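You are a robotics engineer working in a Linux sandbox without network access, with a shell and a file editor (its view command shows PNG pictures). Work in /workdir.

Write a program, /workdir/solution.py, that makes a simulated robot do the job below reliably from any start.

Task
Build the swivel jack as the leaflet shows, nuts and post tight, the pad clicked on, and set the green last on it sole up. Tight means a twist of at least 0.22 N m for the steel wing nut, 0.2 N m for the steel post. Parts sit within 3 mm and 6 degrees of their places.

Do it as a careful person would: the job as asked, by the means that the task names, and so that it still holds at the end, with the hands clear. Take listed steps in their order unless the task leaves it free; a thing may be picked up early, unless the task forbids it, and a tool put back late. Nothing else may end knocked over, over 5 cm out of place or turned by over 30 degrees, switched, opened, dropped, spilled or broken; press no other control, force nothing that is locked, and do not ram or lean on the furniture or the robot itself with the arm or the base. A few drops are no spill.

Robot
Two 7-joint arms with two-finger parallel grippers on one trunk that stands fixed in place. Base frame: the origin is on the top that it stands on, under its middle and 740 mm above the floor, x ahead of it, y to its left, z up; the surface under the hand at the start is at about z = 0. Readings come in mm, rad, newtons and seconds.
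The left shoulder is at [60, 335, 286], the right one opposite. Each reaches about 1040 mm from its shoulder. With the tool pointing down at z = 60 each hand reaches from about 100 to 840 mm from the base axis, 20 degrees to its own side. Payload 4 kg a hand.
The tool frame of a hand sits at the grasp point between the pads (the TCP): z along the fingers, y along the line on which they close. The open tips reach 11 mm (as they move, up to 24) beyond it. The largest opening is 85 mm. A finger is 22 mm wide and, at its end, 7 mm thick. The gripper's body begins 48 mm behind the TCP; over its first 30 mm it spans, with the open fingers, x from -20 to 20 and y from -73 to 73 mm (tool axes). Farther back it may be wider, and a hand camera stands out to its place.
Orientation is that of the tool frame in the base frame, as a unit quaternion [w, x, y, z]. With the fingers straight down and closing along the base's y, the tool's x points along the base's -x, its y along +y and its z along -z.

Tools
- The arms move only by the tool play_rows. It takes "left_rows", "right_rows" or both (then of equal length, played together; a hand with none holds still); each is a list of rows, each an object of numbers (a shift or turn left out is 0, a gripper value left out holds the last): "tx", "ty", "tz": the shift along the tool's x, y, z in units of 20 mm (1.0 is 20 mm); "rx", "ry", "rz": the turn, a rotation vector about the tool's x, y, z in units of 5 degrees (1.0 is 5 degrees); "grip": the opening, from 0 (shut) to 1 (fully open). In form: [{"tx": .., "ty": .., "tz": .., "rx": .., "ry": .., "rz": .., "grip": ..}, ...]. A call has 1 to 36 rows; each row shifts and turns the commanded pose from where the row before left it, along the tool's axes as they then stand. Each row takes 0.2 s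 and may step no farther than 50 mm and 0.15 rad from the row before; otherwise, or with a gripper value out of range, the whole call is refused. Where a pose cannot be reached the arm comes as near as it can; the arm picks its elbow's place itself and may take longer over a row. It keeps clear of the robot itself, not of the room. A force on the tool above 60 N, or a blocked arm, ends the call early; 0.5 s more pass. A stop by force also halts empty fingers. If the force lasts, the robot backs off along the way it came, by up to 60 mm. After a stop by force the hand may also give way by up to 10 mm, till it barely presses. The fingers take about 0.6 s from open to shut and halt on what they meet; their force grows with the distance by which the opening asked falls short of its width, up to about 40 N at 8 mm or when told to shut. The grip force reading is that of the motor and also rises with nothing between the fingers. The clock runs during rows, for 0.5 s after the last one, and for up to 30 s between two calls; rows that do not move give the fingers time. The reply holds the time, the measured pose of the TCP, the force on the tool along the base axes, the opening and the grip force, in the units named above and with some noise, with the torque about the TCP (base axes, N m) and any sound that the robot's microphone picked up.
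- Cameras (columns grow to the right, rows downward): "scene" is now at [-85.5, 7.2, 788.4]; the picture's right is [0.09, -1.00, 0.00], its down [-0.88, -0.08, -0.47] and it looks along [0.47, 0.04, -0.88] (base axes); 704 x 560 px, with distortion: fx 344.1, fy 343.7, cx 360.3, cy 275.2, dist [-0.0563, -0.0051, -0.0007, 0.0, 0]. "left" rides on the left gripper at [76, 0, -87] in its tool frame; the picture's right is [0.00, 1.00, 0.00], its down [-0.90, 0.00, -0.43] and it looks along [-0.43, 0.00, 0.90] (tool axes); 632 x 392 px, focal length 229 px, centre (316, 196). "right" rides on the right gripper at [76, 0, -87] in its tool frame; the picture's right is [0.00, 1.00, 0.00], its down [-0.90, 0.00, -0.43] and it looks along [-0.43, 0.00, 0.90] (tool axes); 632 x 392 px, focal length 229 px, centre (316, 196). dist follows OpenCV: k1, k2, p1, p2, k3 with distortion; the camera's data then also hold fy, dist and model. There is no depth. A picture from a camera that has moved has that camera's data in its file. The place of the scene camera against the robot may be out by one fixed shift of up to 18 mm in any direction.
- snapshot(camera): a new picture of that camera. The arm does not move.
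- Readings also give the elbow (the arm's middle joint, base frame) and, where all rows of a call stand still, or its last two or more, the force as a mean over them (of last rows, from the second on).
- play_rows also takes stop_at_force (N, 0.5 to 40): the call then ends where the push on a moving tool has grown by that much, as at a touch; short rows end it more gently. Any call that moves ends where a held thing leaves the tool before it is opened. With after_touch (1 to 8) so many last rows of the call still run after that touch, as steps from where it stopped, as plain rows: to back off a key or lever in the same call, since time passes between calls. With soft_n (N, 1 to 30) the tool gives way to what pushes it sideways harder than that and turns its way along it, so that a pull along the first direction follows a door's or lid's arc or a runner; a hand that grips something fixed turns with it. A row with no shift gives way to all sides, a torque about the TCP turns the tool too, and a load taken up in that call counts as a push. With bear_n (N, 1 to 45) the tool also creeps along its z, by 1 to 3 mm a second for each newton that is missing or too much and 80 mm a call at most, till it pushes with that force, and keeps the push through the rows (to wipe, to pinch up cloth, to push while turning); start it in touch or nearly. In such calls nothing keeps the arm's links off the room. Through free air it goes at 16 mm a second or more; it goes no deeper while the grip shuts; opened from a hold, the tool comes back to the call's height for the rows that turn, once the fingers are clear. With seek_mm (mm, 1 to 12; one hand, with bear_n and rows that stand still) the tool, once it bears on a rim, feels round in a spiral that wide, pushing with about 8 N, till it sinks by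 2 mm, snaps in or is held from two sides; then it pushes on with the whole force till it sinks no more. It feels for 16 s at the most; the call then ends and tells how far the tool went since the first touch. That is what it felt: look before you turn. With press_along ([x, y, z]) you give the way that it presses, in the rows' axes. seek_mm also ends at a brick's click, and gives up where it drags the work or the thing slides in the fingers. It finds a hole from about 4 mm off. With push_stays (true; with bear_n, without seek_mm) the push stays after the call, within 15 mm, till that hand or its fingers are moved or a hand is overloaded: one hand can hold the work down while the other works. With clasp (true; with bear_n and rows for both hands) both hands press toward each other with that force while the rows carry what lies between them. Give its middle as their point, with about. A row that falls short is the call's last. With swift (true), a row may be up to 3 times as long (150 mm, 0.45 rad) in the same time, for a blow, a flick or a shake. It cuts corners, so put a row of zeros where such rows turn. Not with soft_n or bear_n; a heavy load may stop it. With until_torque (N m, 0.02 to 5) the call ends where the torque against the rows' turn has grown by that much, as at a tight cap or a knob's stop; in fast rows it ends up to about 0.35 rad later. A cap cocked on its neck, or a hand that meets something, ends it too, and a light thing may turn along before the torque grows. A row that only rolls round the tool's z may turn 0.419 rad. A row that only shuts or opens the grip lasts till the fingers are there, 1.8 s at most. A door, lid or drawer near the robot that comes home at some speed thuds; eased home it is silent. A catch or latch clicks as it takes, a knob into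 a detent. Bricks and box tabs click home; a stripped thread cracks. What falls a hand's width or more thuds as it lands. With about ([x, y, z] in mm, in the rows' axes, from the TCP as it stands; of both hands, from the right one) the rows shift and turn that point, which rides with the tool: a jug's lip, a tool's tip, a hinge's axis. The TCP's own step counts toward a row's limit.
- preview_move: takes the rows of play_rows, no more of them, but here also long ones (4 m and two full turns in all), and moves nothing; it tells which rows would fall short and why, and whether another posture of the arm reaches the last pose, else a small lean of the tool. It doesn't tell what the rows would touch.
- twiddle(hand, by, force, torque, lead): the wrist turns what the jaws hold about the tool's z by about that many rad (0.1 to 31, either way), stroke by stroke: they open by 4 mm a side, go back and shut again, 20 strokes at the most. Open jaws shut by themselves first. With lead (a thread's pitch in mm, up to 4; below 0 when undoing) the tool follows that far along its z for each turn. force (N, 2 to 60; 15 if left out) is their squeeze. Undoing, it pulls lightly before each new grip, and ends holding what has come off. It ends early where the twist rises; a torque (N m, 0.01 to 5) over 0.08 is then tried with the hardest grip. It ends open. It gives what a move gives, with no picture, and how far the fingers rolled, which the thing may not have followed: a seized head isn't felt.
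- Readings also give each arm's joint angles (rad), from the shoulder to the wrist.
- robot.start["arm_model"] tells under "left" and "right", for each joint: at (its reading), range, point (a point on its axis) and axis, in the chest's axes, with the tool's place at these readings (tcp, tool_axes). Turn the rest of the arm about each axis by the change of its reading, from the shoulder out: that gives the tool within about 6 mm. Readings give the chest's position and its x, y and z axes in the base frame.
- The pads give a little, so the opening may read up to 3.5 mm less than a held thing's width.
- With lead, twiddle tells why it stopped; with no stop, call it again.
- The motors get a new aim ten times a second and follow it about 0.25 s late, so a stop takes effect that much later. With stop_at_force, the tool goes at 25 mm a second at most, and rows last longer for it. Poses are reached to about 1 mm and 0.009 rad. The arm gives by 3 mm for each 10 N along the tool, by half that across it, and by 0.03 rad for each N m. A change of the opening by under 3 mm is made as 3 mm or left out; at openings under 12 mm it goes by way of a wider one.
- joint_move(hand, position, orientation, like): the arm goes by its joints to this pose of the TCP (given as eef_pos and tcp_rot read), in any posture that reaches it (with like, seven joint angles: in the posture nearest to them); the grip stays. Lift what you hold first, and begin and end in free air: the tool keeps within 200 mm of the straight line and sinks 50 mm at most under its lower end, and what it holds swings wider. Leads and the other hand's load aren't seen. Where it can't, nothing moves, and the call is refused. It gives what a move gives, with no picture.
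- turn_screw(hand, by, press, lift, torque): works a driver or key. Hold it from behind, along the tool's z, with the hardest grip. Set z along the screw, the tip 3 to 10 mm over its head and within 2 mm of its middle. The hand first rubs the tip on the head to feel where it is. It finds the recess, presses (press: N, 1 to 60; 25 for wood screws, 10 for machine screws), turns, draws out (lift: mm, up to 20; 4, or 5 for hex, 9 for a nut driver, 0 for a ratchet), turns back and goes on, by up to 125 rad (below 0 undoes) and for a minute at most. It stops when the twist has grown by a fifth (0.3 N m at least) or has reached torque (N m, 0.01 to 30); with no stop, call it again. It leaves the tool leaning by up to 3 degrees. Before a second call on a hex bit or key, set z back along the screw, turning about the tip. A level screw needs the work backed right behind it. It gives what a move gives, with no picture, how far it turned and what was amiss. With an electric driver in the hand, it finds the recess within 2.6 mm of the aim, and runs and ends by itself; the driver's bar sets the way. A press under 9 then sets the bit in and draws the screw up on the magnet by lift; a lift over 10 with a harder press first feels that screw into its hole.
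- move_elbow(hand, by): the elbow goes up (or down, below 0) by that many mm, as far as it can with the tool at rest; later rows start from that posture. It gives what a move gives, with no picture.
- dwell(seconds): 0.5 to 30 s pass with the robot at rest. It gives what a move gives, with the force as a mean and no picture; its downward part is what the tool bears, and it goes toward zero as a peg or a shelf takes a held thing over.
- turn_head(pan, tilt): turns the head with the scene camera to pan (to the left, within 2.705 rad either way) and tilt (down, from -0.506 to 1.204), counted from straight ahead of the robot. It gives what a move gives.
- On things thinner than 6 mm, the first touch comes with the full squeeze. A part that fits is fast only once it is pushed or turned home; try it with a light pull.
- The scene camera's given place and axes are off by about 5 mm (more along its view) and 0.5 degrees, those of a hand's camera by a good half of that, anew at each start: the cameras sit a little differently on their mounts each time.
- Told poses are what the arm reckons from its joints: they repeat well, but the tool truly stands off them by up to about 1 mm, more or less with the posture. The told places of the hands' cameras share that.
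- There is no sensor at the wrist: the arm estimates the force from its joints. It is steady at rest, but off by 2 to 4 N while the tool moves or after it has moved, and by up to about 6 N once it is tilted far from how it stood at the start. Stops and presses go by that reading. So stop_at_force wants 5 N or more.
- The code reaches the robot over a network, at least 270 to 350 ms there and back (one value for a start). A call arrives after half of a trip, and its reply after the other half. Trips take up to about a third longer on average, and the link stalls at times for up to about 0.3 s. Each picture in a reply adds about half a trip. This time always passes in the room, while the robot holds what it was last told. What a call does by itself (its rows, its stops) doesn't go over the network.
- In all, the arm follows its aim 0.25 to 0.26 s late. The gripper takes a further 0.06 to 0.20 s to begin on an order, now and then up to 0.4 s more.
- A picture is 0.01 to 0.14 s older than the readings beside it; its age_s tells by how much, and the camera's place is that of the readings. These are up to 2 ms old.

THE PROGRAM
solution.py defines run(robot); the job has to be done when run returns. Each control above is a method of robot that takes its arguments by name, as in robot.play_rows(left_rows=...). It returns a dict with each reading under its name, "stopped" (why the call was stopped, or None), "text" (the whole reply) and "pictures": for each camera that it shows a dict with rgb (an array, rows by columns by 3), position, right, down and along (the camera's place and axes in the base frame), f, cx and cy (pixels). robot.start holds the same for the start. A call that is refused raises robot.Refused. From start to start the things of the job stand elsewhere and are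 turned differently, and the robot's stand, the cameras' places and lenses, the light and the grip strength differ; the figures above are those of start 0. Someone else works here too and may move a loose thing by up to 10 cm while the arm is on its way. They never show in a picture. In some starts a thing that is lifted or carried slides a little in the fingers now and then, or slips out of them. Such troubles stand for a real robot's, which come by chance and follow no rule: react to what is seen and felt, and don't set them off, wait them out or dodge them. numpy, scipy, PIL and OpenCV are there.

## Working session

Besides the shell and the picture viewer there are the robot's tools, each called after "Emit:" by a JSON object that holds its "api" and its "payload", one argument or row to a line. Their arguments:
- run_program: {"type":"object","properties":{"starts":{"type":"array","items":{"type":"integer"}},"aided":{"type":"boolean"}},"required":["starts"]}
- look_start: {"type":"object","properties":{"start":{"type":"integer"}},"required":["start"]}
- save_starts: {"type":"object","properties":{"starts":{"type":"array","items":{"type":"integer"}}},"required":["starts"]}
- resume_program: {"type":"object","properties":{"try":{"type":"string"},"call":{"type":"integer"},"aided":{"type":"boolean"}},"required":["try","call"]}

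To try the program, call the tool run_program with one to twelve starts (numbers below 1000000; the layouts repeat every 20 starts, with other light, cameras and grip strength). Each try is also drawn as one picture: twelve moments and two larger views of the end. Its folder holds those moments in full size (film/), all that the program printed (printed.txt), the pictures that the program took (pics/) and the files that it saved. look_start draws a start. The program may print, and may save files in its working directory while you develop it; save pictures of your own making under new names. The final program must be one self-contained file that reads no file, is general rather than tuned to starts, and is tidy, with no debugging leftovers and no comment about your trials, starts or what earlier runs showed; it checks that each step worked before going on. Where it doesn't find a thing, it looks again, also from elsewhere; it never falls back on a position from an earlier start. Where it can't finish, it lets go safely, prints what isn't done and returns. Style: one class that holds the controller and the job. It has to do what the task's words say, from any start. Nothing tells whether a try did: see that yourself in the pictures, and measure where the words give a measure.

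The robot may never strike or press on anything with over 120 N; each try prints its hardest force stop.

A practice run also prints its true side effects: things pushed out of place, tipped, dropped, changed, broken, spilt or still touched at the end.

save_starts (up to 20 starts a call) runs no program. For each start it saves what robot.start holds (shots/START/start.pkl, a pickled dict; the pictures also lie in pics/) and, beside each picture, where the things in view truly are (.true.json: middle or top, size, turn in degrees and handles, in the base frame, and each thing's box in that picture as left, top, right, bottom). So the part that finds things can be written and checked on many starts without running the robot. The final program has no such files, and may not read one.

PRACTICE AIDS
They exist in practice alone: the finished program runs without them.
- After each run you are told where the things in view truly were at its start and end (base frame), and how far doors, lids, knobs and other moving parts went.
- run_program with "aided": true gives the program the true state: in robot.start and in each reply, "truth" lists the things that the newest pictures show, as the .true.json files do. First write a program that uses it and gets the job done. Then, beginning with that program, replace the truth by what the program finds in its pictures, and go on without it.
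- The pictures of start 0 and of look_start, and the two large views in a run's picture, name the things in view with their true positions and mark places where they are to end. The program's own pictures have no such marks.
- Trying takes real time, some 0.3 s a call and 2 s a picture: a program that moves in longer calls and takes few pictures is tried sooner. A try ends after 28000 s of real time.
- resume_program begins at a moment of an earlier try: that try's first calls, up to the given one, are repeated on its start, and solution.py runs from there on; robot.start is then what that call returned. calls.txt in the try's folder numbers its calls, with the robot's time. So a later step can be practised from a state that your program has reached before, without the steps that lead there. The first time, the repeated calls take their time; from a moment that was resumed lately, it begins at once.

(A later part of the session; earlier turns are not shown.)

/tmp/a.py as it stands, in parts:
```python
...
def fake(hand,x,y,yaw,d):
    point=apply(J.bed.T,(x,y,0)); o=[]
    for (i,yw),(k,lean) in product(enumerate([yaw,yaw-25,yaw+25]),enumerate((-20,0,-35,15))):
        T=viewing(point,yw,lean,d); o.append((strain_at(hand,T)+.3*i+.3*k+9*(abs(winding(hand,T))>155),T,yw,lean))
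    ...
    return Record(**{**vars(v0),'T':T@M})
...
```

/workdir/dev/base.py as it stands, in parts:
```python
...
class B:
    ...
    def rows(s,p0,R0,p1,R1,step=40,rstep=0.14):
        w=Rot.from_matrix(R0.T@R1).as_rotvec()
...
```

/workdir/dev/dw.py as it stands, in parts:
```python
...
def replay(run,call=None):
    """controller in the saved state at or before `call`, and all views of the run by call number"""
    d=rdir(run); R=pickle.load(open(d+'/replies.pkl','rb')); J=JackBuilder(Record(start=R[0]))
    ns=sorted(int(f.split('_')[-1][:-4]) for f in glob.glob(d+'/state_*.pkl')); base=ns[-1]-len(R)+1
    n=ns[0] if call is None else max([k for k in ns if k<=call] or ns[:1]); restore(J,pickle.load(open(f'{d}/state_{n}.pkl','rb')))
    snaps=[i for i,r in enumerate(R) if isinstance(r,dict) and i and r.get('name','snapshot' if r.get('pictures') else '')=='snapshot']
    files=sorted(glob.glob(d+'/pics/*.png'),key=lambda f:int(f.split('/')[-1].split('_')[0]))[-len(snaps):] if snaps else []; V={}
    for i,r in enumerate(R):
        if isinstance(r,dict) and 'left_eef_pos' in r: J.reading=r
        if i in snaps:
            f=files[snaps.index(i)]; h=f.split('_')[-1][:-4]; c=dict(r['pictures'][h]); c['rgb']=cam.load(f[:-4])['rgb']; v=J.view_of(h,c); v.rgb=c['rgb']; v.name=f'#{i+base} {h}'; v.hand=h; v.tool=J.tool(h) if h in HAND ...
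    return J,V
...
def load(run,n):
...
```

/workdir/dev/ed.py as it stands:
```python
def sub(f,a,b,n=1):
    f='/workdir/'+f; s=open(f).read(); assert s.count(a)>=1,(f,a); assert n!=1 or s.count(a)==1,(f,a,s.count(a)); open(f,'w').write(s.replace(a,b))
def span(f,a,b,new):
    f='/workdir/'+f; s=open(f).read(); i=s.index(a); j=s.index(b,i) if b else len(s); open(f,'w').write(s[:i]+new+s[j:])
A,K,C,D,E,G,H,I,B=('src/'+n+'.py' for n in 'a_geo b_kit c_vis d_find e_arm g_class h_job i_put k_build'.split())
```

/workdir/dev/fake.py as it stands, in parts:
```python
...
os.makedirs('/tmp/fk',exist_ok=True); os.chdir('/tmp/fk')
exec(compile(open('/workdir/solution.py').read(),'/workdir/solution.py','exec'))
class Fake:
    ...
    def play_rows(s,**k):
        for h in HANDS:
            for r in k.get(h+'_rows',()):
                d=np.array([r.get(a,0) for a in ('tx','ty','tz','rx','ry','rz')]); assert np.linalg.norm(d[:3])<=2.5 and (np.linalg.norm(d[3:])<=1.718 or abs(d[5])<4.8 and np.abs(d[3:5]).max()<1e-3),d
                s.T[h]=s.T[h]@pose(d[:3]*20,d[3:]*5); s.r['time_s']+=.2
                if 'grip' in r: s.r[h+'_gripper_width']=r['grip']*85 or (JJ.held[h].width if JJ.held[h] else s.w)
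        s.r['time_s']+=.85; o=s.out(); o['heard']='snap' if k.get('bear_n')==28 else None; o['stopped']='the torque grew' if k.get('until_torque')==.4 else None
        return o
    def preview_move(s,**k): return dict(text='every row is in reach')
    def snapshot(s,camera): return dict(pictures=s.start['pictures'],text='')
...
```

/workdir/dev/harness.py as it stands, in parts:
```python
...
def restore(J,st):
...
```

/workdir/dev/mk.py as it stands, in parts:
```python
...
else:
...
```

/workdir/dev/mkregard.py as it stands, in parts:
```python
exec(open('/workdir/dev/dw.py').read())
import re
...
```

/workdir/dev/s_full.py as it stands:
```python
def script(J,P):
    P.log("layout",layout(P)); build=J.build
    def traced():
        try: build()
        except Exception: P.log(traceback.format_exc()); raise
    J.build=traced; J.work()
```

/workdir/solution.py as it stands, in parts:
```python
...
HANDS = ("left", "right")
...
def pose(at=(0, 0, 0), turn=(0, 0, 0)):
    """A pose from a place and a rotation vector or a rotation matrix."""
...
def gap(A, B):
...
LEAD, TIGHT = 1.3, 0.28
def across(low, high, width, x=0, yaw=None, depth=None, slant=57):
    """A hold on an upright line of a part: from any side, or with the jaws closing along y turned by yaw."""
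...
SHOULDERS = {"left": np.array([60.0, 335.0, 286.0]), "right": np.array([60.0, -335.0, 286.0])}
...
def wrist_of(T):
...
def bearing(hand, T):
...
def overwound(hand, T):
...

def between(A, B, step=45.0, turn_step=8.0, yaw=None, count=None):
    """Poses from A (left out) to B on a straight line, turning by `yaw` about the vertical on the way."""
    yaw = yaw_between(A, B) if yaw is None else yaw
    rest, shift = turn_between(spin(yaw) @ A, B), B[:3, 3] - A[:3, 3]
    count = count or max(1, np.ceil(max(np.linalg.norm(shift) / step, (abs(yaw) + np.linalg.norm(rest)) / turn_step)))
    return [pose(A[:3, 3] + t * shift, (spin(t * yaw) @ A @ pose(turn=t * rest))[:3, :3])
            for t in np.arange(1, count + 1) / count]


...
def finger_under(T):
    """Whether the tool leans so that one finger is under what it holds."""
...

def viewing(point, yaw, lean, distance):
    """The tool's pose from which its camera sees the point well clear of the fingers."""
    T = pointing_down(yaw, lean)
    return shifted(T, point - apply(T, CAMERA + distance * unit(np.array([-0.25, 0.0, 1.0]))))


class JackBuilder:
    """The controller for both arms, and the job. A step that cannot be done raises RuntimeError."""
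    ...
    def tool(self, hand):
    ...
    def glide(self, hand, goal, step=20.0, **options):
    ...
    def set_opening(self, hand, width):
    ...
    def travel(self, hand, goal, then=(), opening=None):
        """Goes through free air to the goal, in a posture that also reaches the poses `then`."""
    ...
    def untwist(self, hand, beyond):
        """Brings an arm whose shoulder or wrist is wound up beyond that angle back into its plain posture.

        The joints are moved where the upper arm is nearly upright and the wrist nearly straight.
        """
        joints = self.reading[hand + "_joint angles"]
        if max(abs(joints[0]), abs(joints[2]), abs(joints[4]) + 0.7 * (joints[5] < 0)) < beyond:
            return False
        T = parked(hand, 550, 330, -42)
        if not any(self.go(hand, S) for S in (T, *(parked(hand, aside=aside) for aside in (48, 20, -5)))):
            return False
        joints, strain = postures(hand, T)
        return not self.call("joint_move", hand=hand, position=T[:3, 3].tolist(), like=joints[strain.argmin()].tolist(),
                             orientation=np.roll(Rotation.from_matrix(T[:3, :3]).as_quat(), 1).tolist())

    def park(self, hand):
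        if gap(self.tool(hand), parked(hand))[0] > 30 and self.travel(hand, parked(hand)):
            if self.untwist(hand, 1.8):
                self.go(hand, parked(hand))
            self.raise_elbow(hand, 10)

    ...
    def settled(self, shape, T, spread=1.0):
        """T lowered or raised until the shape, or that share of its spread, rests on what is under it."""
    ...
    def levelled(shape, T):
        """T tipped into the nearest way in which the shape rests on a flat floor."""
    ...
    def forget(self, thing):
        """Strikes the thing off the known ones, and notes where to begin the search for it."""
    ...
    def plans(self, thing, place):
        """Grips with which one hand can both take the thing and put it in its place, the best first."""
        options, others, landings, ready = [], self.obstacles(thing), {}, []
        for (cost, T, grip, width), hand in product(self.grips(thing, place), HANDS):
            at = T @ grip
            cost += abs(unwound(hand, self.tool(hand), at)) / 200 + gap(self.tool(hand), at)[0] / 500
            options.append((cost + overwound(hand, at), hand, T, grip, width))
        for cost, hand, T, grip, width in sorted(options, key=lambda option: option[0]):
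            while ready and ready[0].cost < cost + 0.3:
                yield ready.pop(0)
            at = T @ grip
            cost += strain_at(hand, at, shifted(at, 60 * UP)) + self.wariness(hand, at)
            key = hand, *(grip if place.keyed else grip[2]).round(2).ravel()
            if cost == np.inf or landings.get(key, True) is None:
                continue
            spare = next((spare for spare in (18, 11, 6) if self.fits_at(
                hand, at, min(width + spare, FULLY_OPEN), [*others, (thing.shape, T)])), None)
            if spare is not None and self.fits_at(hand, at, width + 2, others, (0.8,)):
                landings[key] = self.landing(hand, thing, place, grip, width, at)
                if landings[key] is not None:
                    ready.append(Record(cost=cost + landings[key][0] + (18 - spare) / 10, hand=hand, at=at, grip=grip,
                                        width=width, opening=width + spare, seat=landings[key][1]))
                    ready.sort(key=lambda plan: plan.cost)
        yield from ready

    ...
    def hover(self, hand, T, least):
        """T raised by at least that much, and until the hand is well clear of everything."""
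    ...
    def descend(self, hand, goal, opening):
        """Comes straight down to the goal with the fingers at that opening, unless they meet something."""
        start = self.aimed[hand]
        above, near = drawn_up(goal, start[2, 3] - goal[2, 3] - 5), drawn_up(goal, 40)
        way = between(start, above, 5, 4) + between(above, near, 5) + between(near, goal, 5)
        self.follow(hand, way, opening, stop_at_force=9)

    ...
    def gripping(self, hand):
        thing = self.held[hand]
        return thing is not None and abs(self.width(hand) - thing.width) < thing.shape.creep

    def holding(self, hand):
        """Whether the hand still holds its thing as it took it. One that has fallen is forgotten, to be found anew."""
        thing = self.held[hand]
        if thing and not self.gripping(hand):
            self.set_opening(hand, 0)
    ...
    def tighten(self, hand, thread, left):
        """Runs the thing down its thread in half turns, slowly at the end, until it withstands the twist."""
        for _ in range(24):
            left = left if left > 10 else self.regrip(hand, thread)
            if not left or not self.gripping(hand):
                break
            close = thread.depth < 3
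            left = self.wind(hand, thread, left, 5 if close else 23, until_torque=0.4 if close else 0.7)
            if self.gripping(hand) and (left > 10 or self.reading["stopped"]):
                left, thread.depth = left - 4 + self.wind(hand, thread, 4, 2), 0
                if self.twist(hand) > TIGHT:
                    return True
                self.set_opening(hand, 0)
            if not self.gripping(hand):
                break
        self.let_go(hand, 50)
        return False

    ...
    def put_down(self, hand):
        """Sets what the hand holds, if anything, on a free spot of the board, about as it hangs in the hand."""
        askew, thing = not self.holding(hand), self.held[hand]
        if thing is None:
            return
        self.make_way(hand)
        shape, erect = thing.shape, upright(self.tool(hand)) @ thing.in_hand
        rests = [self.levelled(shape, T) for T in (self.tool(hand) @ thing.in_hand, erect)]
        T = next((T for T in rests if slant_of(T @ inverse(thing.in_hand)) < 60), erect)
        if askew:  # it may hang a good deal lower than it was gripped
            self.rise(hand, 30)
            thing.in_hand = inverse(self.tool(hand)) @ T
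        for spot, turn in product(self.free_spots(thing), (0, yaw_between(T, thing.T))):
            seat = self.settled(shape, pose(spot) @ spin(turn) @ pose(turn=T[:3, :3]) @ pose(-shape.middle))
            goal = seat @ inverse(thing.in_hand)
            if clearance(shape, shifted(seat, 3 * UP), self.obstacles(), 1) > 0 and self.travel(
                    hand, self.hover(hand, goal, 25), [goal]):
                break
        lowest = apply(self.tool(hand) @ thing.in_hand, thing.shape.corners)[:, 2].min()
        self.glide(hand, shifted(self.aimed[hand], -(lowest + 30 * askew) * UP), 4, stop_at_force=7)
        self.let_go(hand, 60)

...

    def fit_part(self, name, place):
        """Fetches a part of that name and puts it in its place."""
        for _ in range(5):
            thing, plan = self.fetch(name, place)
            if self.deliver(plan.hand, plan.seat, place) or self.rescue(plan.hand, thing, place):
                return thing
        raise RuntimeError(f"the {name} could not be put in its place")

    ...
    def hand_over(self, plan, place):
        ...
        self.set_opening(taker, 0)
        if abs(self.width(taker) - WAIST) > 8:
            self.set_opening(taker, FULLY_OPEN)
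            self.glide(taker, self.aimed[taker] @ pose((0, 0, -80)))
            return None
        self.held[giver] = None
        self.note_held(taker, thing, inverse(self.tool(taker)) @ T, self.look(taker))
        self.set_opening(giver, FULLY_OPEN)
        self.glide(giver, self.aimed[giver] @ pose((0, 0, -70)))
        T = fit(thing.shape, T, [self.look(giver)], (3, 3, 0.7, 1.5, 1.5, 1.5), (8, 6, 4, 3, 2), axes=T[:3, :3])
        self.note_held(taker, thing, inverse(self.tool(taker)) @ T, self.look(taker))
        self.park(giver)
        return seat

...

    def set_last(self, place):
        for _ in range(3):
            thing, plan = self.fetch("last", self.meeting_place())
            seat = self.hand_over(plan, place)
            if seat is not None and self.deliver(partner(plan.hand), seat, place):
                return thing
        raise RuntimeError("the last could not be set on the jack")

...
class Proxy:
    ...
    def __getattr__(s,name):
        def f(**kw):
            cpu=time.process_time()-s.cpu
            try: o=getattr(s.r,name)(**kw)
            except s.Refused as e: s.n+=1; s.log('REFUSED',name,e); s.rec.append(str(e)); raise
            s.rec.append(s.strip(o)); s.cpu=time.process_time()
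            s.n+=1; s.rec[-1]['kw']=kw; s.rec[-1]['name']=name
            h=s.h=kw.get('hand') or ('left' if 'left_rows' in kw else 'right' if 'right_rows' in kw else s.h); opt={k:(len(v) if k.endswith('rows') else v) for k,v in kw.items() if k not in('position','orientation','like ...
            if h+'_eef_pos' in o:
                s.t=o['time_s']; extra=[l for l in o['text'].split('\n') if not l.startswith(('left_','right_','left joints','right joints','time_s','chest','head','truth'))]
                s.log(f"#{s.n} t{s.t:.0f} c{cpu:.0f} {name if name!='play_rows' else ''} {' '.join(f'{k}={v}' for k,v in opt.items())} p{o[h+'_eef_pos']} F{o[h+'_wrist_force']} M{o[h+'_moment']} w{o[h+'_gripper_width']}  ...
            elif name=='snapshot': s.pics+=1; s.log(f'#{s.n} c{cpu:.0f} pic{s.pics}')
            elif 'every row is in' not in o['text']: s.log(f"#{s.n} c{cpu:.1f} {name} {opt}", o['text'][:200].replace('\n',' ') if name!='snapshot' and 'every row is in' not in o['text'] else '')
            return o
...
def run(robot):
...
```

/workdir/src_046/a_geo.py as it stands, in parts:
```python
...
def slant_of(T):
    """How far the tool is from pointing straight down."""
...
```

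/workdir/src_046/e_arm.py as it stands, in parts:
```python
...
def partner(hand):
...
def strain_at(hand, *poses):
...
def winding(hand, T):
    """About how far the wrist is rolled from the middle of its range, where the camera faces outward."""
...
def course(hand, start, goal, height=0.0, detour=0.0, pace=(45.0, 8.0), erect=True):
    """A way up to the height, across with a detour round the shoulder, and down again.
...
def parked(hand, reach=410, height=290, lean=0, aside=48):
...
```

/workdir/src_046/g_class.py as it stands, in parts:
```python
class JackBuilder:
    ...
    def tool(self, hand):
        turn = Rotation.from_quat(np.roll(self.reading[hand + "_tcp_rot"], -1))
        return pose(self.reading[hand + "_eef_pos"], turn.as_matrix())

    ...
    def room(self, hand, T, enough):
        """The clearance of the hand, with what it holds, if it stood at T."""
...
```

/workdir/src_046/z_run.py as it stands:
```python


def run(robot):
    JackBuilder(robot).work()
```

```bash
cd /workdir; grep -n "held\[" src/*.py | cut -c1-150; cat > /tmp/e.py <<'EOF'
exec(open('/workdir/dev/ed.py').read())
sub(I,'''        thing = self.held[hand]
        thing.T = self.settled(thing.shape, self.levelled(thing.shape, self.tool(hand) @ thing.in_hand))
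        thing.hand, thing.views, self.held[hand] = None, [], None
        self.set_opening(hand, thing.width + (5 if finger_under(self.aimed[hand]) else 9))
        if finger_under(self.aimed[hand]):
''','''        thing = self.held[hand]
        if thing:
            thing.T = self.settled(thing.shape, self.levelled(thing.shape, self.tool(hand) @ thing.in_hand))
            thing.hand, thing.views, self.held[hand] = None, [], None
            self.set_opening(hand, thing.width + (5 if finger_under(self.aimed[hand]) else 9))
        if finger_under(self.aimed[hand]):
''')
sub(I,'''                    hand, self.hover(hand, goal, 25), [goal]):
                break
''','''                    hand, self.hover(hand, goal, 25), [goal]):
                break
            if thing.hand is None:
                return
''')
sub(I,'''                if self.twist(hand) > TIGHT:''','''                if self.gripping(hand) and self.twist(hand) > TIGHT:''')
sub(B,'''        self.glide(giver, self.aimed[giver] @ pose((0, 0, -70)))
''','''        self.glide(giver, self.aimed[giver] @ pose((0, 0, -70)))
        if not self.holding(taker):
            return None
''')
sub(E,'''def between(A, B, step''','''def across(hand, T):
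    """A cost for reaching across the body close to the head."""
    return max(0, abs(bearing(hand, T)) - 70) / 6 * (wrist_of(T)[1] * SHOULDERS[hand][1] < 0)


def between(A, B, step''')
sub(H,"options.append((cost + overwound(hand, at), hand, T, grip, width))","options.append((cost + overwound(hand, at) + across(hand, at), hand, T, grip, width))")
EOF
python3 /tmp/e.py; awk 'length>120' src/*.py
cat > dev/fuzz.py <<'EOF'
import sys,os,random,collections
seeds=list(map(int,sys.argv[1:])); sys.argv=['x','/workdir/states/state_1.pkl']
src=open('/workdir/dev/fake.py').read().replace("/tmp/fk",f"/tmp/fk{seeds[0]}").replace("'/workdir/solution.py'","'/tmp/fuzzsol.py'")
exec(src)
R=random.random
_pr=Fake.play_rows
def play_rows(s,**k):
    h='left' if 'left_rows' in k else 'right'; rows=k[h+'_rows']; gone=s.__dict__.setdefault('gone',set()); stop=None
    moving=any(abs(r.get(a,0))>1e-3 for r in rows for a in('tx','ty','tz','rx','ry','rz'))
    if rows[0].get('grip',0)>0: gone.discard(h)
    holders=[g for g in HANDS if JJ.held[g] and g not in gone and s.r[g+'_gripper_width']<JJ.held[g].width+1 and not(g==h and rows[0].get('grip',0)>0)]
    who=sys._getframe(4).f_code.co_name+sys._getframe(5).f_code.co_name+sys._getframe(6).f_code.co_name+str(sys._getframe(7).f_lineno)
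    if holders and moving and R()<(.5 if SEEN[who]<1 else .004):
        SEEN[who]+=1; g=random.choice(holders); stop='the held thing left the tool'
        if R()<.75: gone.add(g)
        else: s.__dict__['askew']=g
    elif 'stop_at_force' in k and R()<.04: stop="force; the commanded pose now lies on the row's line"
    elif moving and R()<.004: stop='the arm was blocked'
    if stop: k[h+'_rows']=rows[:random.randint(1,len(rows))]
    o=_pr(s,**k)
    for g in gone: s.r[g+'_gripper_width']=o[g+'_gripper_width']=0.0
    g=s.__dict__.pop('askew',None)
    if g: s.r[g+'_gripper_width']=o[g+'_gripper_width']=max(3,JJ.held[g].width-14)
    if stop: o['stopped']=stop
    return o
SEEN=collections.Counter()
Fake.play_rows=play_rows
Fake.preview_move=lambda s,**k: dict(text='every row is in reach' if R()>.15 else 'short')
edge_support=lambda *a,**k:.5 if R()>.1 else .05
shows_colour=lambda *a: R()>.1
_tw=compile
def twist(J,hand): J.set_opening(hand,J.held[hand].width+8); return .4
JackBuilder.twist=twist
JackBuilder.take_stock=lambda *a:None
JackBuilder.hub_bare=lambda *a:R()<.2
def review(J,v,t):
    if R()<.15: J.forget(t)
JackBuilder.review=review
_ap=JackBuilder.approach
def approach(J,t,p):
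    if getattr(J,'jam',0)>0 or R()<.03:
        if not getattr(J,'jam',0): J.jam=2
        J.jam-=1; J.robot.r.w=20; return None
    return _ap(J,t,p)
JackBuilder.approach=approach
_rp=JackBuilder.resting_places
JackBuilder.resting_places=lambda J,t,p: _rp(J,t,p) if J.robot.r.__dict__.get('w')!=20 else iter(())
for nm in('fit_part','set_last'):
    def wrap(g):
        def f(J,*a):
            for _ in range(12):
                try: return g(J,*a)
                except RuntimeError as e: print('  give-up',e,flush=True)
                except Exception: print(traceback.format_exc()[-900:],flush=True)
            raise RuntimeError('fuzz exhausted')
        return f
    setattr(JackBuilder,nm,wrap(getattr(JackBuilder,nm)))
N=1
for sd in seeds: random.seed(sd); t=time.time(); run(Fake(1)); print('seed',sd,'sites',len(SEEN),round(time.time()-t),flush=True)
EOF
python3 dev/mk.py dev/s_full.py; cp solution.py /tmp/fuzzsol.py; (timeout 560 python3 dev/fuzz.py 1 2 3 4 > /tmp/fz1 2>&1 & timeout 560 python3 dev/fuzz.py 11 12 13 14 > /tmp/fz2 2>&1; wait); grep -v "^adding\|^missing" /tmp/fz1 /tmp/fz2 | cut -c1-170 | tail -60
```

```text
src/g_class.py:80:        others, thing, other = self.obstacles(), self.held[hand], partner(hand)
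src/g_class.py:82:        if self.held[other]:
src/g_class.py:83:            others.append((self.held[other].shape, self.tool(other) @ self.held[other].in_hand))
src/g_class.py:89:        start, heavy = self.aimed[hand], self.held[hand] and self.held[hand].shape.radius > 100
src/g_class.py:203:            if self.travel(hand, T, opening=None if self.held[hand] else FULLY_OPEN):
src/i_put.py:47:        thing.hand, thing.in_hand, thing.width, self.held[hand] = hand, in_hand, self.width(hand), thing
src/i_put.py:51:        thing = self.held[hand]
src/i_put.py:56:        thing = self.held[hand]
src/i_put.py:60:                thing.T, thing.hand, self.held[hand] = self.tool(hand) @ thing.in_hand, None, None
src/i_put.py:69:        shape, tool = self.held[hand].shape, self.tool(hand)
src/i_put.py:75:        thing, down = self.held[hand], -self.tool(hand)[2, :3]
src/i_put.py:144:        thing = self.held[hand]
src/i_put.py:224:        self.set_opening(hand, self.held[hand].width + 8)
src/i_put.py:236:        if self.follow(hand, [self.aimed[hand], start, *rolled(start, -180)], self.held[hand].width + 8):
src/i_put.py:257:        thing, angle = self.held[hand], place.sweep
src/i_put.py:276:        if self.held[hand] and not self.gripping(hand):
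src/i_put.py:394:        thing = self.held[hand]
src/i_put.py:396:        thing.hand, thing.views, self.held[hand] = None, [], None
src/i_put.py:428:        thing = self.held[hand]
src/i_put.py:439:        thing = self.held[hand]
src/i_put.py:477:            if self.held[hand] or np.linalg.norm((thing.T - place.seats()[0])[:2, 3]) > 25:
src/i_put.py:511:        askew, thing = not self.holding(hand), self.held[hand]
src/k_build.py:9:        giver, taker, thing = plan.hand, partner(plan.hand), self.held[plan.hand]
src/k_build.py:32:        self.held[giver] = None
src/k_build.py:43:        last, pin, views = self.held[hand], place.on, []
/tmp/fz1:  give-up the last could not be set on the jack
/tmp/fz1:The jack is built and the last sits on it.
/tmp/fz1:The pad was pressed down, but not heard to click.
/tmp/fz1:seed 1 sites 22 171
/tmp/fz1:The jack is built and the last sits on it.
/tmp/fz1:The pad was pressed down, but not heard to click.
/tmp/fz1:seed 2 sites 24 73
/tmp/fz1:  give-up the wing nut could not be picked up
/tmp/fz1:  give-up the wing nut could not be picked up
/tmp/fz1:  give-up the wing nut could not be picked up
/tmp/fz1:  give-up the wing nut could not be picked up
/tmp/fz1:  give-up the wing nut could not be picked up
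/tmp/fz1:  give-up the wing nut could not be picked up
/tmp/fz1:  give-up the wing nut could not be picked up
/tmp/fz1:  give-up the wing nut could not be picked up
/tmp/fz1:  give-up the wing nut could not be picked up
/tmp/fz1:  give-up the wing nut could not be picked up
/tmp/fz2:  give-up the wing nut could not be put in its place
```

```bash
cd /workdir; grep -v "^#" /tmp/fk1/log.txt | tail -12 | cut -c1-170; echo; grep -v "^#" /tmp/fk11/log.txt | tail -30 | cut -c1-170; grep "=====" /tmp/fk11/log.txt; grep -c . /tmp/fk11/log.txt
```

```text
    held wing nut w20 in_hand [ 4.5 -0.9 11.5] seems [0. 0. 0.] turn -0.0
    put_down left -> None 
    shift <wing nut [315.9 -26.7  20.2  55.1  77.2  55.1] s0.30> -> None 
    approach <wing nut [ 277.6 -167.    31.     0.    90.     0. ] s0.30> . -> None 
    approach <wing nut [ 277.6 -167.    31.     0.    90.     0. ] s0.30> . -> None 
    shun left [ 281.2 -163.4   38.6   64.6  155.9   -6.8] -> None 
    held wing nut w20 in_hand [-5.6  2.3  9. ] seems [-0. -0.  0.] turn -0.0
    put_down left -> None 
    shift <wing nut [316.  -27.8  20.2  51.6  80.6  59.4] s0.30> -> None 
    take_stock [. . . .] -> None 
    approach <wing nut [ 277.6 -167.    31.     0.    90.     0. ] s0.30> . -> None 
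    approach <wing nut [ 277.6 -167.    31.     0.    90.     0. ] s0.30> . -> None 

===== fit_part wing nut done at call 737 t 975.0000000000634
    shun left [ 190.8 -186.4   38.4   84.7 -146.7    8.9] -> None 
    shun right [ 190.8 -186.4   38.4  150.1   86.6  -15.8] -> None 
    shun right [ 189.5 -188.1   39.2  114.   114.   -24.2] -> None 
    shun left [ 189.5 -188.1   39.2  114.  -114.    24.2] -> None 
    shun left [ 188.9 -186.5   38.4 -136.5  104.8   14.4] -> None 
    shun right [ 186.9 -184.2   39.2   79.2  137.1  -16.8] -> None 
    shun left [ 190.8 -186.4   38.4  150.1   86.6  -15.8] -> None 
    shun left [ 193.2 -182.2   38.8   73.5 -127.3   23.9] -> None 
    approach <bearing ring [ 189.5 -188.7   12.     0.     0.    -5.5] s0.43> . -> None 
    shun left [ 189.5 -188.7   36.6 -109.6  142.8    0. ] -> None 
    shun left [ 188.2 -186.4   38.4  150.1  -86.6   15.8] -> None 
    shun right [ 189.5 -186.    38.4  121.   121.   -12.7] -> None 
    shun right [ 192.  -184.2   39.2  143.1   82.6  -30.4] -> None 
    shun left [ 189.5 -188.1   39.2  114.  -114.    24.2] -> None 
    shun left [ 192.  -184.2   39.2  143.1   82.6  -30.4] -> None 
    shun right [ 186.9 -184.2   39.2  143.1  -82.6   30.4] -> None 
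    shun left [ 188.9 -186.5   38.4 -136.5  104.8   14.4] -> None 
    approach <bearing ring [ 189.5 -188.7   12.     0.     0.    -5.5] s0.43> . -> None 
    shun left [ 186.8 -182.7   38.1  116.8  -89.6   46. ] -> None 
    shun right [ 191.2 -182.7   38.1  116.8   89.6  -46. ] -> None 
    shun left [ 191.2 -182.7   38.1  116.8   89.6  -46. ] -> None 
    shun right [ 189.  -190.4   39.2  114.  -114.    24.2] -> None 
    shun left [ 192.7 -184.6   38.8   73.5 -127.3   23.9] -> None 
    shun left [ 187.7 -188.7   38.5  150.1  -86.6   15.8] -> None 
    shun left [ 194.3 -185.7   38.5   64.6 -155.9    6.8] -> None 
    approach <bearing ring [ 189. -191.   12.    0.    0.    0.] s0.30> . -> None 
    shun left [ 189.  -191.    36.7  155.9   90.    -0. ] -> None 
    shun left [ 189.6 -188.8   38.5 -103.6  135.    10.9] -> None 
    shun right [ 186.4 -186.5   39.2   79.2  137.1  -16.8] -> None 
===== survey  done at call 0 t 0.0
===== fit_part index block done at call 39 t 47.7500000000001
===== fit_part spindle foot done at call 68 t 77.85000000000034
===== fit_part washer done at call 90 t 100.00000000000045
===== fit_part washer done at call 123 t 134.75000000000048
===== fit_part wing nut done at call 677 t 887.400000000049
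===== fit_part wing nut done at call 737 t 975.0000000000634
898
```

```bash
cd /workdir; grep -n "^#" /tmp/fk11/log.txt | tail -22 | cut -c1-150; grep -v "^#" /tmp/fk11/log.txt | grep -B22 -A3 "done at call 737" | cut -c1-160
```

```text
830:#711 c0.1 preview_move {'left_rows': 13} short
831:#713 t928 c0  left_rows=12 p[296.4, 429.3, 185.3] F[0.0, 0.0, 0.0] M[0.0, 0.0, 0.0] w85.0 g0.1 q[-0.3, 0.4, -0.7, 1.5, 0.3, 1.4, 2.7] 
834:#714 t935 c0  left_rows=31 stop_at_force=9 p[296.4, 429.4, 40.3] F[0.0, 0.0, 0.0] M[0.0, 0.0, 0.0] w56.0 g0.1 q[-0.3, 0.4, -0.7, 1.5, 0.3, 1.4, 2.
835:#715 t936 c0  left_rows=1 p[296.4, 429.4, 40.3] F[0.0, 0.0, 0.0] M[0.0, 0.0, 0.0] w38 g0.1 q[-0.3, 0.4, -0.7, 1.5, 0.3, 1.4, 2.7] 
836:#716 c0 pic123
838:#717 t938 c0  left_rows=9 stop_at_force=14 p[296.4, 429.4, 80.3] F[0.0, 0.0, 0.0] M[0.0, 0.0, 0.0] w38 g0.1 q[-0.3, 0.4, -0.7, 1.5, 0.3, 1.4, 2.7]
840:#719 t941 c0  left_rows=11 p[304.3, 283.3, 191.3] F[0.0, 0.0, 0.0] M[0.0, 0.0, 0.0] w38 g0.1 q[-0.3, 0.4, -0.7, 1.5, 0.3, 1.4, 2.7] 
841:#720 c0 pic124
845:#722 t945 c0  left_rows=14 p[304.3, 283.3, 191.3] F[0.0, 0.0, 0.0] M[0.0, 0.0, 0.0] w38 g0.1 q[-0.3, 0.4, -0.7, 1.5, 0.3, 1.4, 2.7] 
846:#723 c0 pic125
847:#725 t949 c0  left_rows=14 p[304.3, 283.3, 191.3] F[0.0, 0.0, 0.0] M[0.0, 0.0, 0.0] w38 g0.1 q[-0.3, 0.4, -0.7, 1.5, 0.3, 1.4, 2.7] 
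849:#726 t952 c0  left_rows=10 p[304.3, 283.3, 78.3] F[0.0, 0.0, 0.0] M[0.0, 0.0, 0.0] w38 g0.1 q[-0.3, 0.4, -0.7, 1.5, 0.3, 1.4, 2.7] 
850:#727 t954 c0  left_rows=7 stop_at_force=7 p[304.4, 283.3, 66.3] F[0.0, 0.0, 0.0] M[0.0, 0.0, 0.0] w38 g0.1 q[-0.3, 0.4, -0.7, 1.5, 0.3, 1.4, 2.7] 
852:#728 t958 c0  left_rows=18 bear_n=5 p[304.3, 283.3, 66.3] F[0.0, 0.0, 0.0] M[0.0, 0.0, 0.0] w38 g0.1 q[-0.3, 0.4, -0.7, 1.5, 0.3, 1.4, 2.7] 
854:#729 t961 c0  left_rows=10 p[304.3, 283.3, 73.8] F[0.0, 0.0, 0.0] M[0.0, 0.0, 0.0] w46.0 g0.1 q[-0.3, 0.4, -0.7, 1.5, 0.3, 1.4, 2.7] 
855:#730 t962 c0  left_rows=1 p[304.3, 283.3, 73.8] F[0.0, 0.0, 0.0] M[0.0, 0.0, 0.0] w38 g0.1 q[-0.3, 0.4, -0.7, 1.5, 0.3, 1.4, 2.7] 
856:#732 t970 c0  left_rows=36 until_torque=0.4 p[304.3, 283.3, 73.8] F[0.0, 0.0, 0.0] M[0.0, 0.0, 0.0] w38 g0.1 q[-0.3, 0.4, -0.7, 1.5, 0.3, 1.4, 2.7
857:#733 t971 c0  left_rows=2 p[304.3, 283.3, 73.8] F[0.0, 0.0, 0.0] M[0.0, 0.0, 0.0] w38 g0.1 q[-0.3, 0.4, -0.7, 1.5, 0.3, 1.4, 2.7] 
858:#734 t973 c0  left_rows=1 p[304.3, 283.3, 73.8] F[0.0, 0.0, 0.0] M[0.0, 0.0, 0.0] w46.0 g0.1 q[-0.3, 0.4, -0.7, 1.5, 0.3, 1.4, 2.7] 
862:#735 t974 c0  left_rows=1 p[304.3, 283.3, 73.8] F[0.0, 0.0, 0.0] M[0.0, 0.0, 0.0] w47.0 g0.1 q[-0.3, 0.4, -0.7, 1.5, 0.3, 1.4, 2.7] 
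863:#736 t975 c0  left_rows=3 p[304.3, 283.3, 120.3] F[0.0, 0.0, 0.0] M[0.0, 0.0, 0.0] w47.0 g0.1 q[-0.3, 0.4, -0.7, 1.5, 0.3, 1.4, 2.7] 
864:#737 c0 pic126
    approach <wing nut [ 282.9 -167.    34.7   90.    90.    53. ] s0.30> . -> <plan right c7.0 at[ 298.9 -167.    39. ] lean90 slant29 open56> 
    held wing nut w38 in_hand [-1.6 -0.  11.5] seems [ 0. -0.  0.] turn 0.0
    take <wing nut [ 282.9 -167.    34.7   90.    90.    53. ] s0.30> <plan right c7.0 at[ 298.9 -167.    39. ] lean90 slant29 open56> -> True 
    lower h=1.0 of 5 off(tool) [0.8 0.1]
    set_down right . [296.3 421.   33.3 -94.8 -94.8 -48.3] -> True 
    pinpoint moved [0. 0. 0.] share(tool) [0. 0. 0.] sup0.50
    approach <wing nut [ 296.4  429.4   12.     0.    -0.  -180. ] s0.30> . -> <plan left c1.8 at[296.4 429.4  40.3] lean0 slant0 open56> 
    held wing nut w38 in_hand [-0.   0.  17.9] seems [-0.  0.  0.] turn 0.0
    take <wing nut [ 296.4  429.4   12.     0.    -0.  -180. ] s0.30> <plan left c1.8 at[296.4 429.4  40.3] lean0 slant0 open56> -> True 
    regard wing nut still [ 0. -0.  0.] turn 0.0 sup 0.50
    refit_bed [0. 0. 0.] yaw0.00 sup0.50 True
    refit thread [0. 0. 0.] sup0.50
    pinpoint moved [0. 0. 0.] share(tool) [0. 0. 0.] sup0.05
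    lower h=0.0 of 9 off(tool) [0.  0.1]
    holds_fast left -> True 
    twist left -> 0.40 
    tighten left . 0 -> True 
    screw_on left . [304.3 283.3  66.3 142.8 109.6  -0. ] -> True 
    refit_bed [0. 0. 0.] yaw0.00 sup0.50 False
    refit wing nut [0. 0. 0.] sup0.50
    seated <wing nut [304.3 283.3  38.    0.    0.  -19. ] s0.30> left [304.3 283.3  38.    0.    0.  -19. ] -> True 
    fit_part wing nut . -> <wing nut [304.3 283.3  38.    0.    0.  -19. ] s0.30> 
===== fit_part wing nut done at call 737 t 975.0000000000634
    shun left [ 190.8 -186.4   38.4   84.7 -146.7    8.9] -> None 
    shun right [ 190.8 -186.4   38.4  150.1   86.6  -15.8] -> None 
    shun right [ 189.5 -188.1   39.2  114.   114.   -24.2] -> None 
```

```bash
cd /workdir; grep -n "^#.*right_rows" /tmp/fk11/log.txt | tail -6 | cut -c1-110; cat > /tmp/t.py <<'EOF'
exec(open('/workdir/dev/dw.py').read())
J=JackBuilder(Record(start=pickle.load(open('shots/1/start.pkl','rb')))); restore(J,pickle.load(open('/tmp/fk11/state_737.pkl','rb')))
def put(h,T):
    J.reading=dict(J.reading); J.reading[h+'_eef_pos']=T[:3,3].tolist(); J.reading[h+'_tcp_rot']=np.roll(Rotation.from_matrix(T[:3,:3]).as_quat(),1).tolist(); J.aimed[h]=T
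put('left',parked('left')); A=pose((296.3,421,76),(-94.8,-94.8,-48.3)); put('right',A); h='right'
print(wrist_of(A)-SHOULDERS[h],slant_of(A),winding(h,A),strain_at(h,A))
for erect in (True,False):
  for ht in (0,290,360):
    for d in (0,130):
        w=course(h,A,parked(h),ht,d,erect=erect); print(erect,ht,d,''.join('.' if strain_at(h,T)<np.inf else 'X' for T in w),min(round(J.room(h,T,21)) for T in w))
EOF
python3 /tmp/t.py
```

```text
818:#698 t917 c0  right_rows=7 stop_at_force=12 p[296.4, 421.0, 34.3] F[0.0, 0.0, 0.0] M[0.0, 0.0, 0.0] w38 g0
821:#699 t918 c0  right_rows=1 p[296.4, 421.0, 34.3] F[0.0, 0.0, 0.0] M[0.0, 0.0, 0.0] w47.0 g0.1 q[-0.0, 0.4,
822:#700 t919 c0  right_rows=3 p[296.4, 421.0, 76.3] F[0.0, 0.0, 0.0] M[0.0, 0.0, 0.0] w47.0 g0.1 q[-0.0, 0.4,
823:#701 c0.4 preview_move {'right_rows': 30} short
824:#702 c0.0 preview_move {'right_rows': 35} short
825:#703 c0.0 preview_move {'right_rows': 32} short
[236.5 505.5 -28.2] 54.03050537640401 25.070338958257935 0.0
True 0 0 ......XXX........................ 10
True 0 130 ......XXXX......................... 6
True 290 0 .........XXXXXXX..................... 16
True 290 130 .........XXXXXXXX....................... 16
True 360 0 ..........XXXXXXXXX...................... 16
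True 360 130 ..........XXXXXXXXXX........................ 16
False 0 0 .......................... 5
False 0 130 ............................... 12
False 290 0 ............................... 16
False 290 130 .................................... 16
False 360 0 ................................... 16
False 360 130 ........................................ 16
```

```bash
cd /workdir; cat > /tmp/t.py <<'EOF'
exec(open('/workdir/dev/dw.py').read())
for d in sorted(glob.glob('runs/04[246]_*')):
    R=pickle.load(open(d+'/replies.pkl','rb')); sts=sorted(int(f.split('_')[-1][:-4]) for f in glob.glob(f'{d}/state_*.pkl')); bad=[]
    for i,r in enumerate(R[:sts[-3]]):
        if isinstance(r,dict) and r.get('name')=='play_rows' and 'stop_at_force' in r['kw']:
            h='left' if 'left_rows' in r['kw'] else 'right'; o=partner(h)
            if np.linalg.norm(np.array(r[o+'_eef_pos'])-parked(o)[:3,3])>60: bad.append((i,o[0],tuple(np.round(r[o+'_eef_pos']).astype(int).tolist())))
    if bad: print(d,bad[:2],len(bad))
EOF
python3 /tmp/t.py
```

```text
(no output)
```

```bash
cd /workdir; cat > /tmp/e.py <<'EOF'
exec(open('/workdir/dev/ed.py').read())
sub(G,'''        if gap(self.tool(hand), parked(hand))[0] > 30 and self.travel(hand, parked(hand)):
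''','''        if gap(self.tool(hand), parked(hand))[0] > 30 and any(self.travel(hand, T) for T in refuges(hand)):
''')
sub(G,"(T, *(parked(hand, aside=aside) for aside in (48, 20, -5)))","(T, *refuges(hand))")
sub(E,'''def viewing(point''','''def refuges(hand):
    return [parked(hand), parked(hand, aside=20), parked(hand, aside=-5)]


def viewing(point''')
s=open('/workdir/dev/fuzz.py').read()
s=s.replace("JackBuilder.resting_places=lambda J,t,p: _rp(J,t,p) if J.robot.r.__dict__.get('w')!=20 else iter(())","JackBuilder.resting_places=lambda J,t,p: _rp(J,t,p) if not J.__dict__.pop('jammed',0) else iter(())").replace("J.jam-=1;","J.jam-=1; J.jammed=1;")
s=s.replace("exec(src)","exec(src.replace('c[0][\"tilt\"]>80','c[0][\"tilt\"]>80 and name!=\"wing nut\"'))")
open('/workdir/dev/fuzz.py','w').write(s)
EOF
python3 /tmp/e.py; python3 dev/mk.py dev/s_full.py; cp solution.py /tmp/fuzzsol.py; (timeout 480 python3 dev/fuzz.py 3 4 5 6 7 8 9 > /tmp/fz1 2>&1 & timeout 480 python3 dev/fuzz.py 12 13 14 15 16 17 18 > /tmp/fz2 2>&1; wait); grep -v "^adding\|^missing\|The pad was\|The jack is" /tmp/fz1 /tmp/fz2 | cut -c1-170 | tail -60
```

```text
/tmp/fz1:  give-up the last could not be set on the jack
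/tmp/fz1:seed 3 sites 23 113
/tmp/fz1:seed 4 sites 26 80
/tmp/fz1:seed 5 sites 26 90
/tmp/fz1:seed 6 sites 27 85
/tmp/fz1:seed 7 sites 27 80
/tmp/fz2:  give-up the last could not be set on the jack
/tmp/fz2:seed 12 sites 23 85
/tmp/fz2:seed 13 sites 24 61
/tmp/fz2:seed 14 sites 25 71
/tmp/fz2:seed 15 sites 25 99
/tmp/fz2:seed 16 sites 26 83
/tmp/fz2:seed 17 sites 26 64
```

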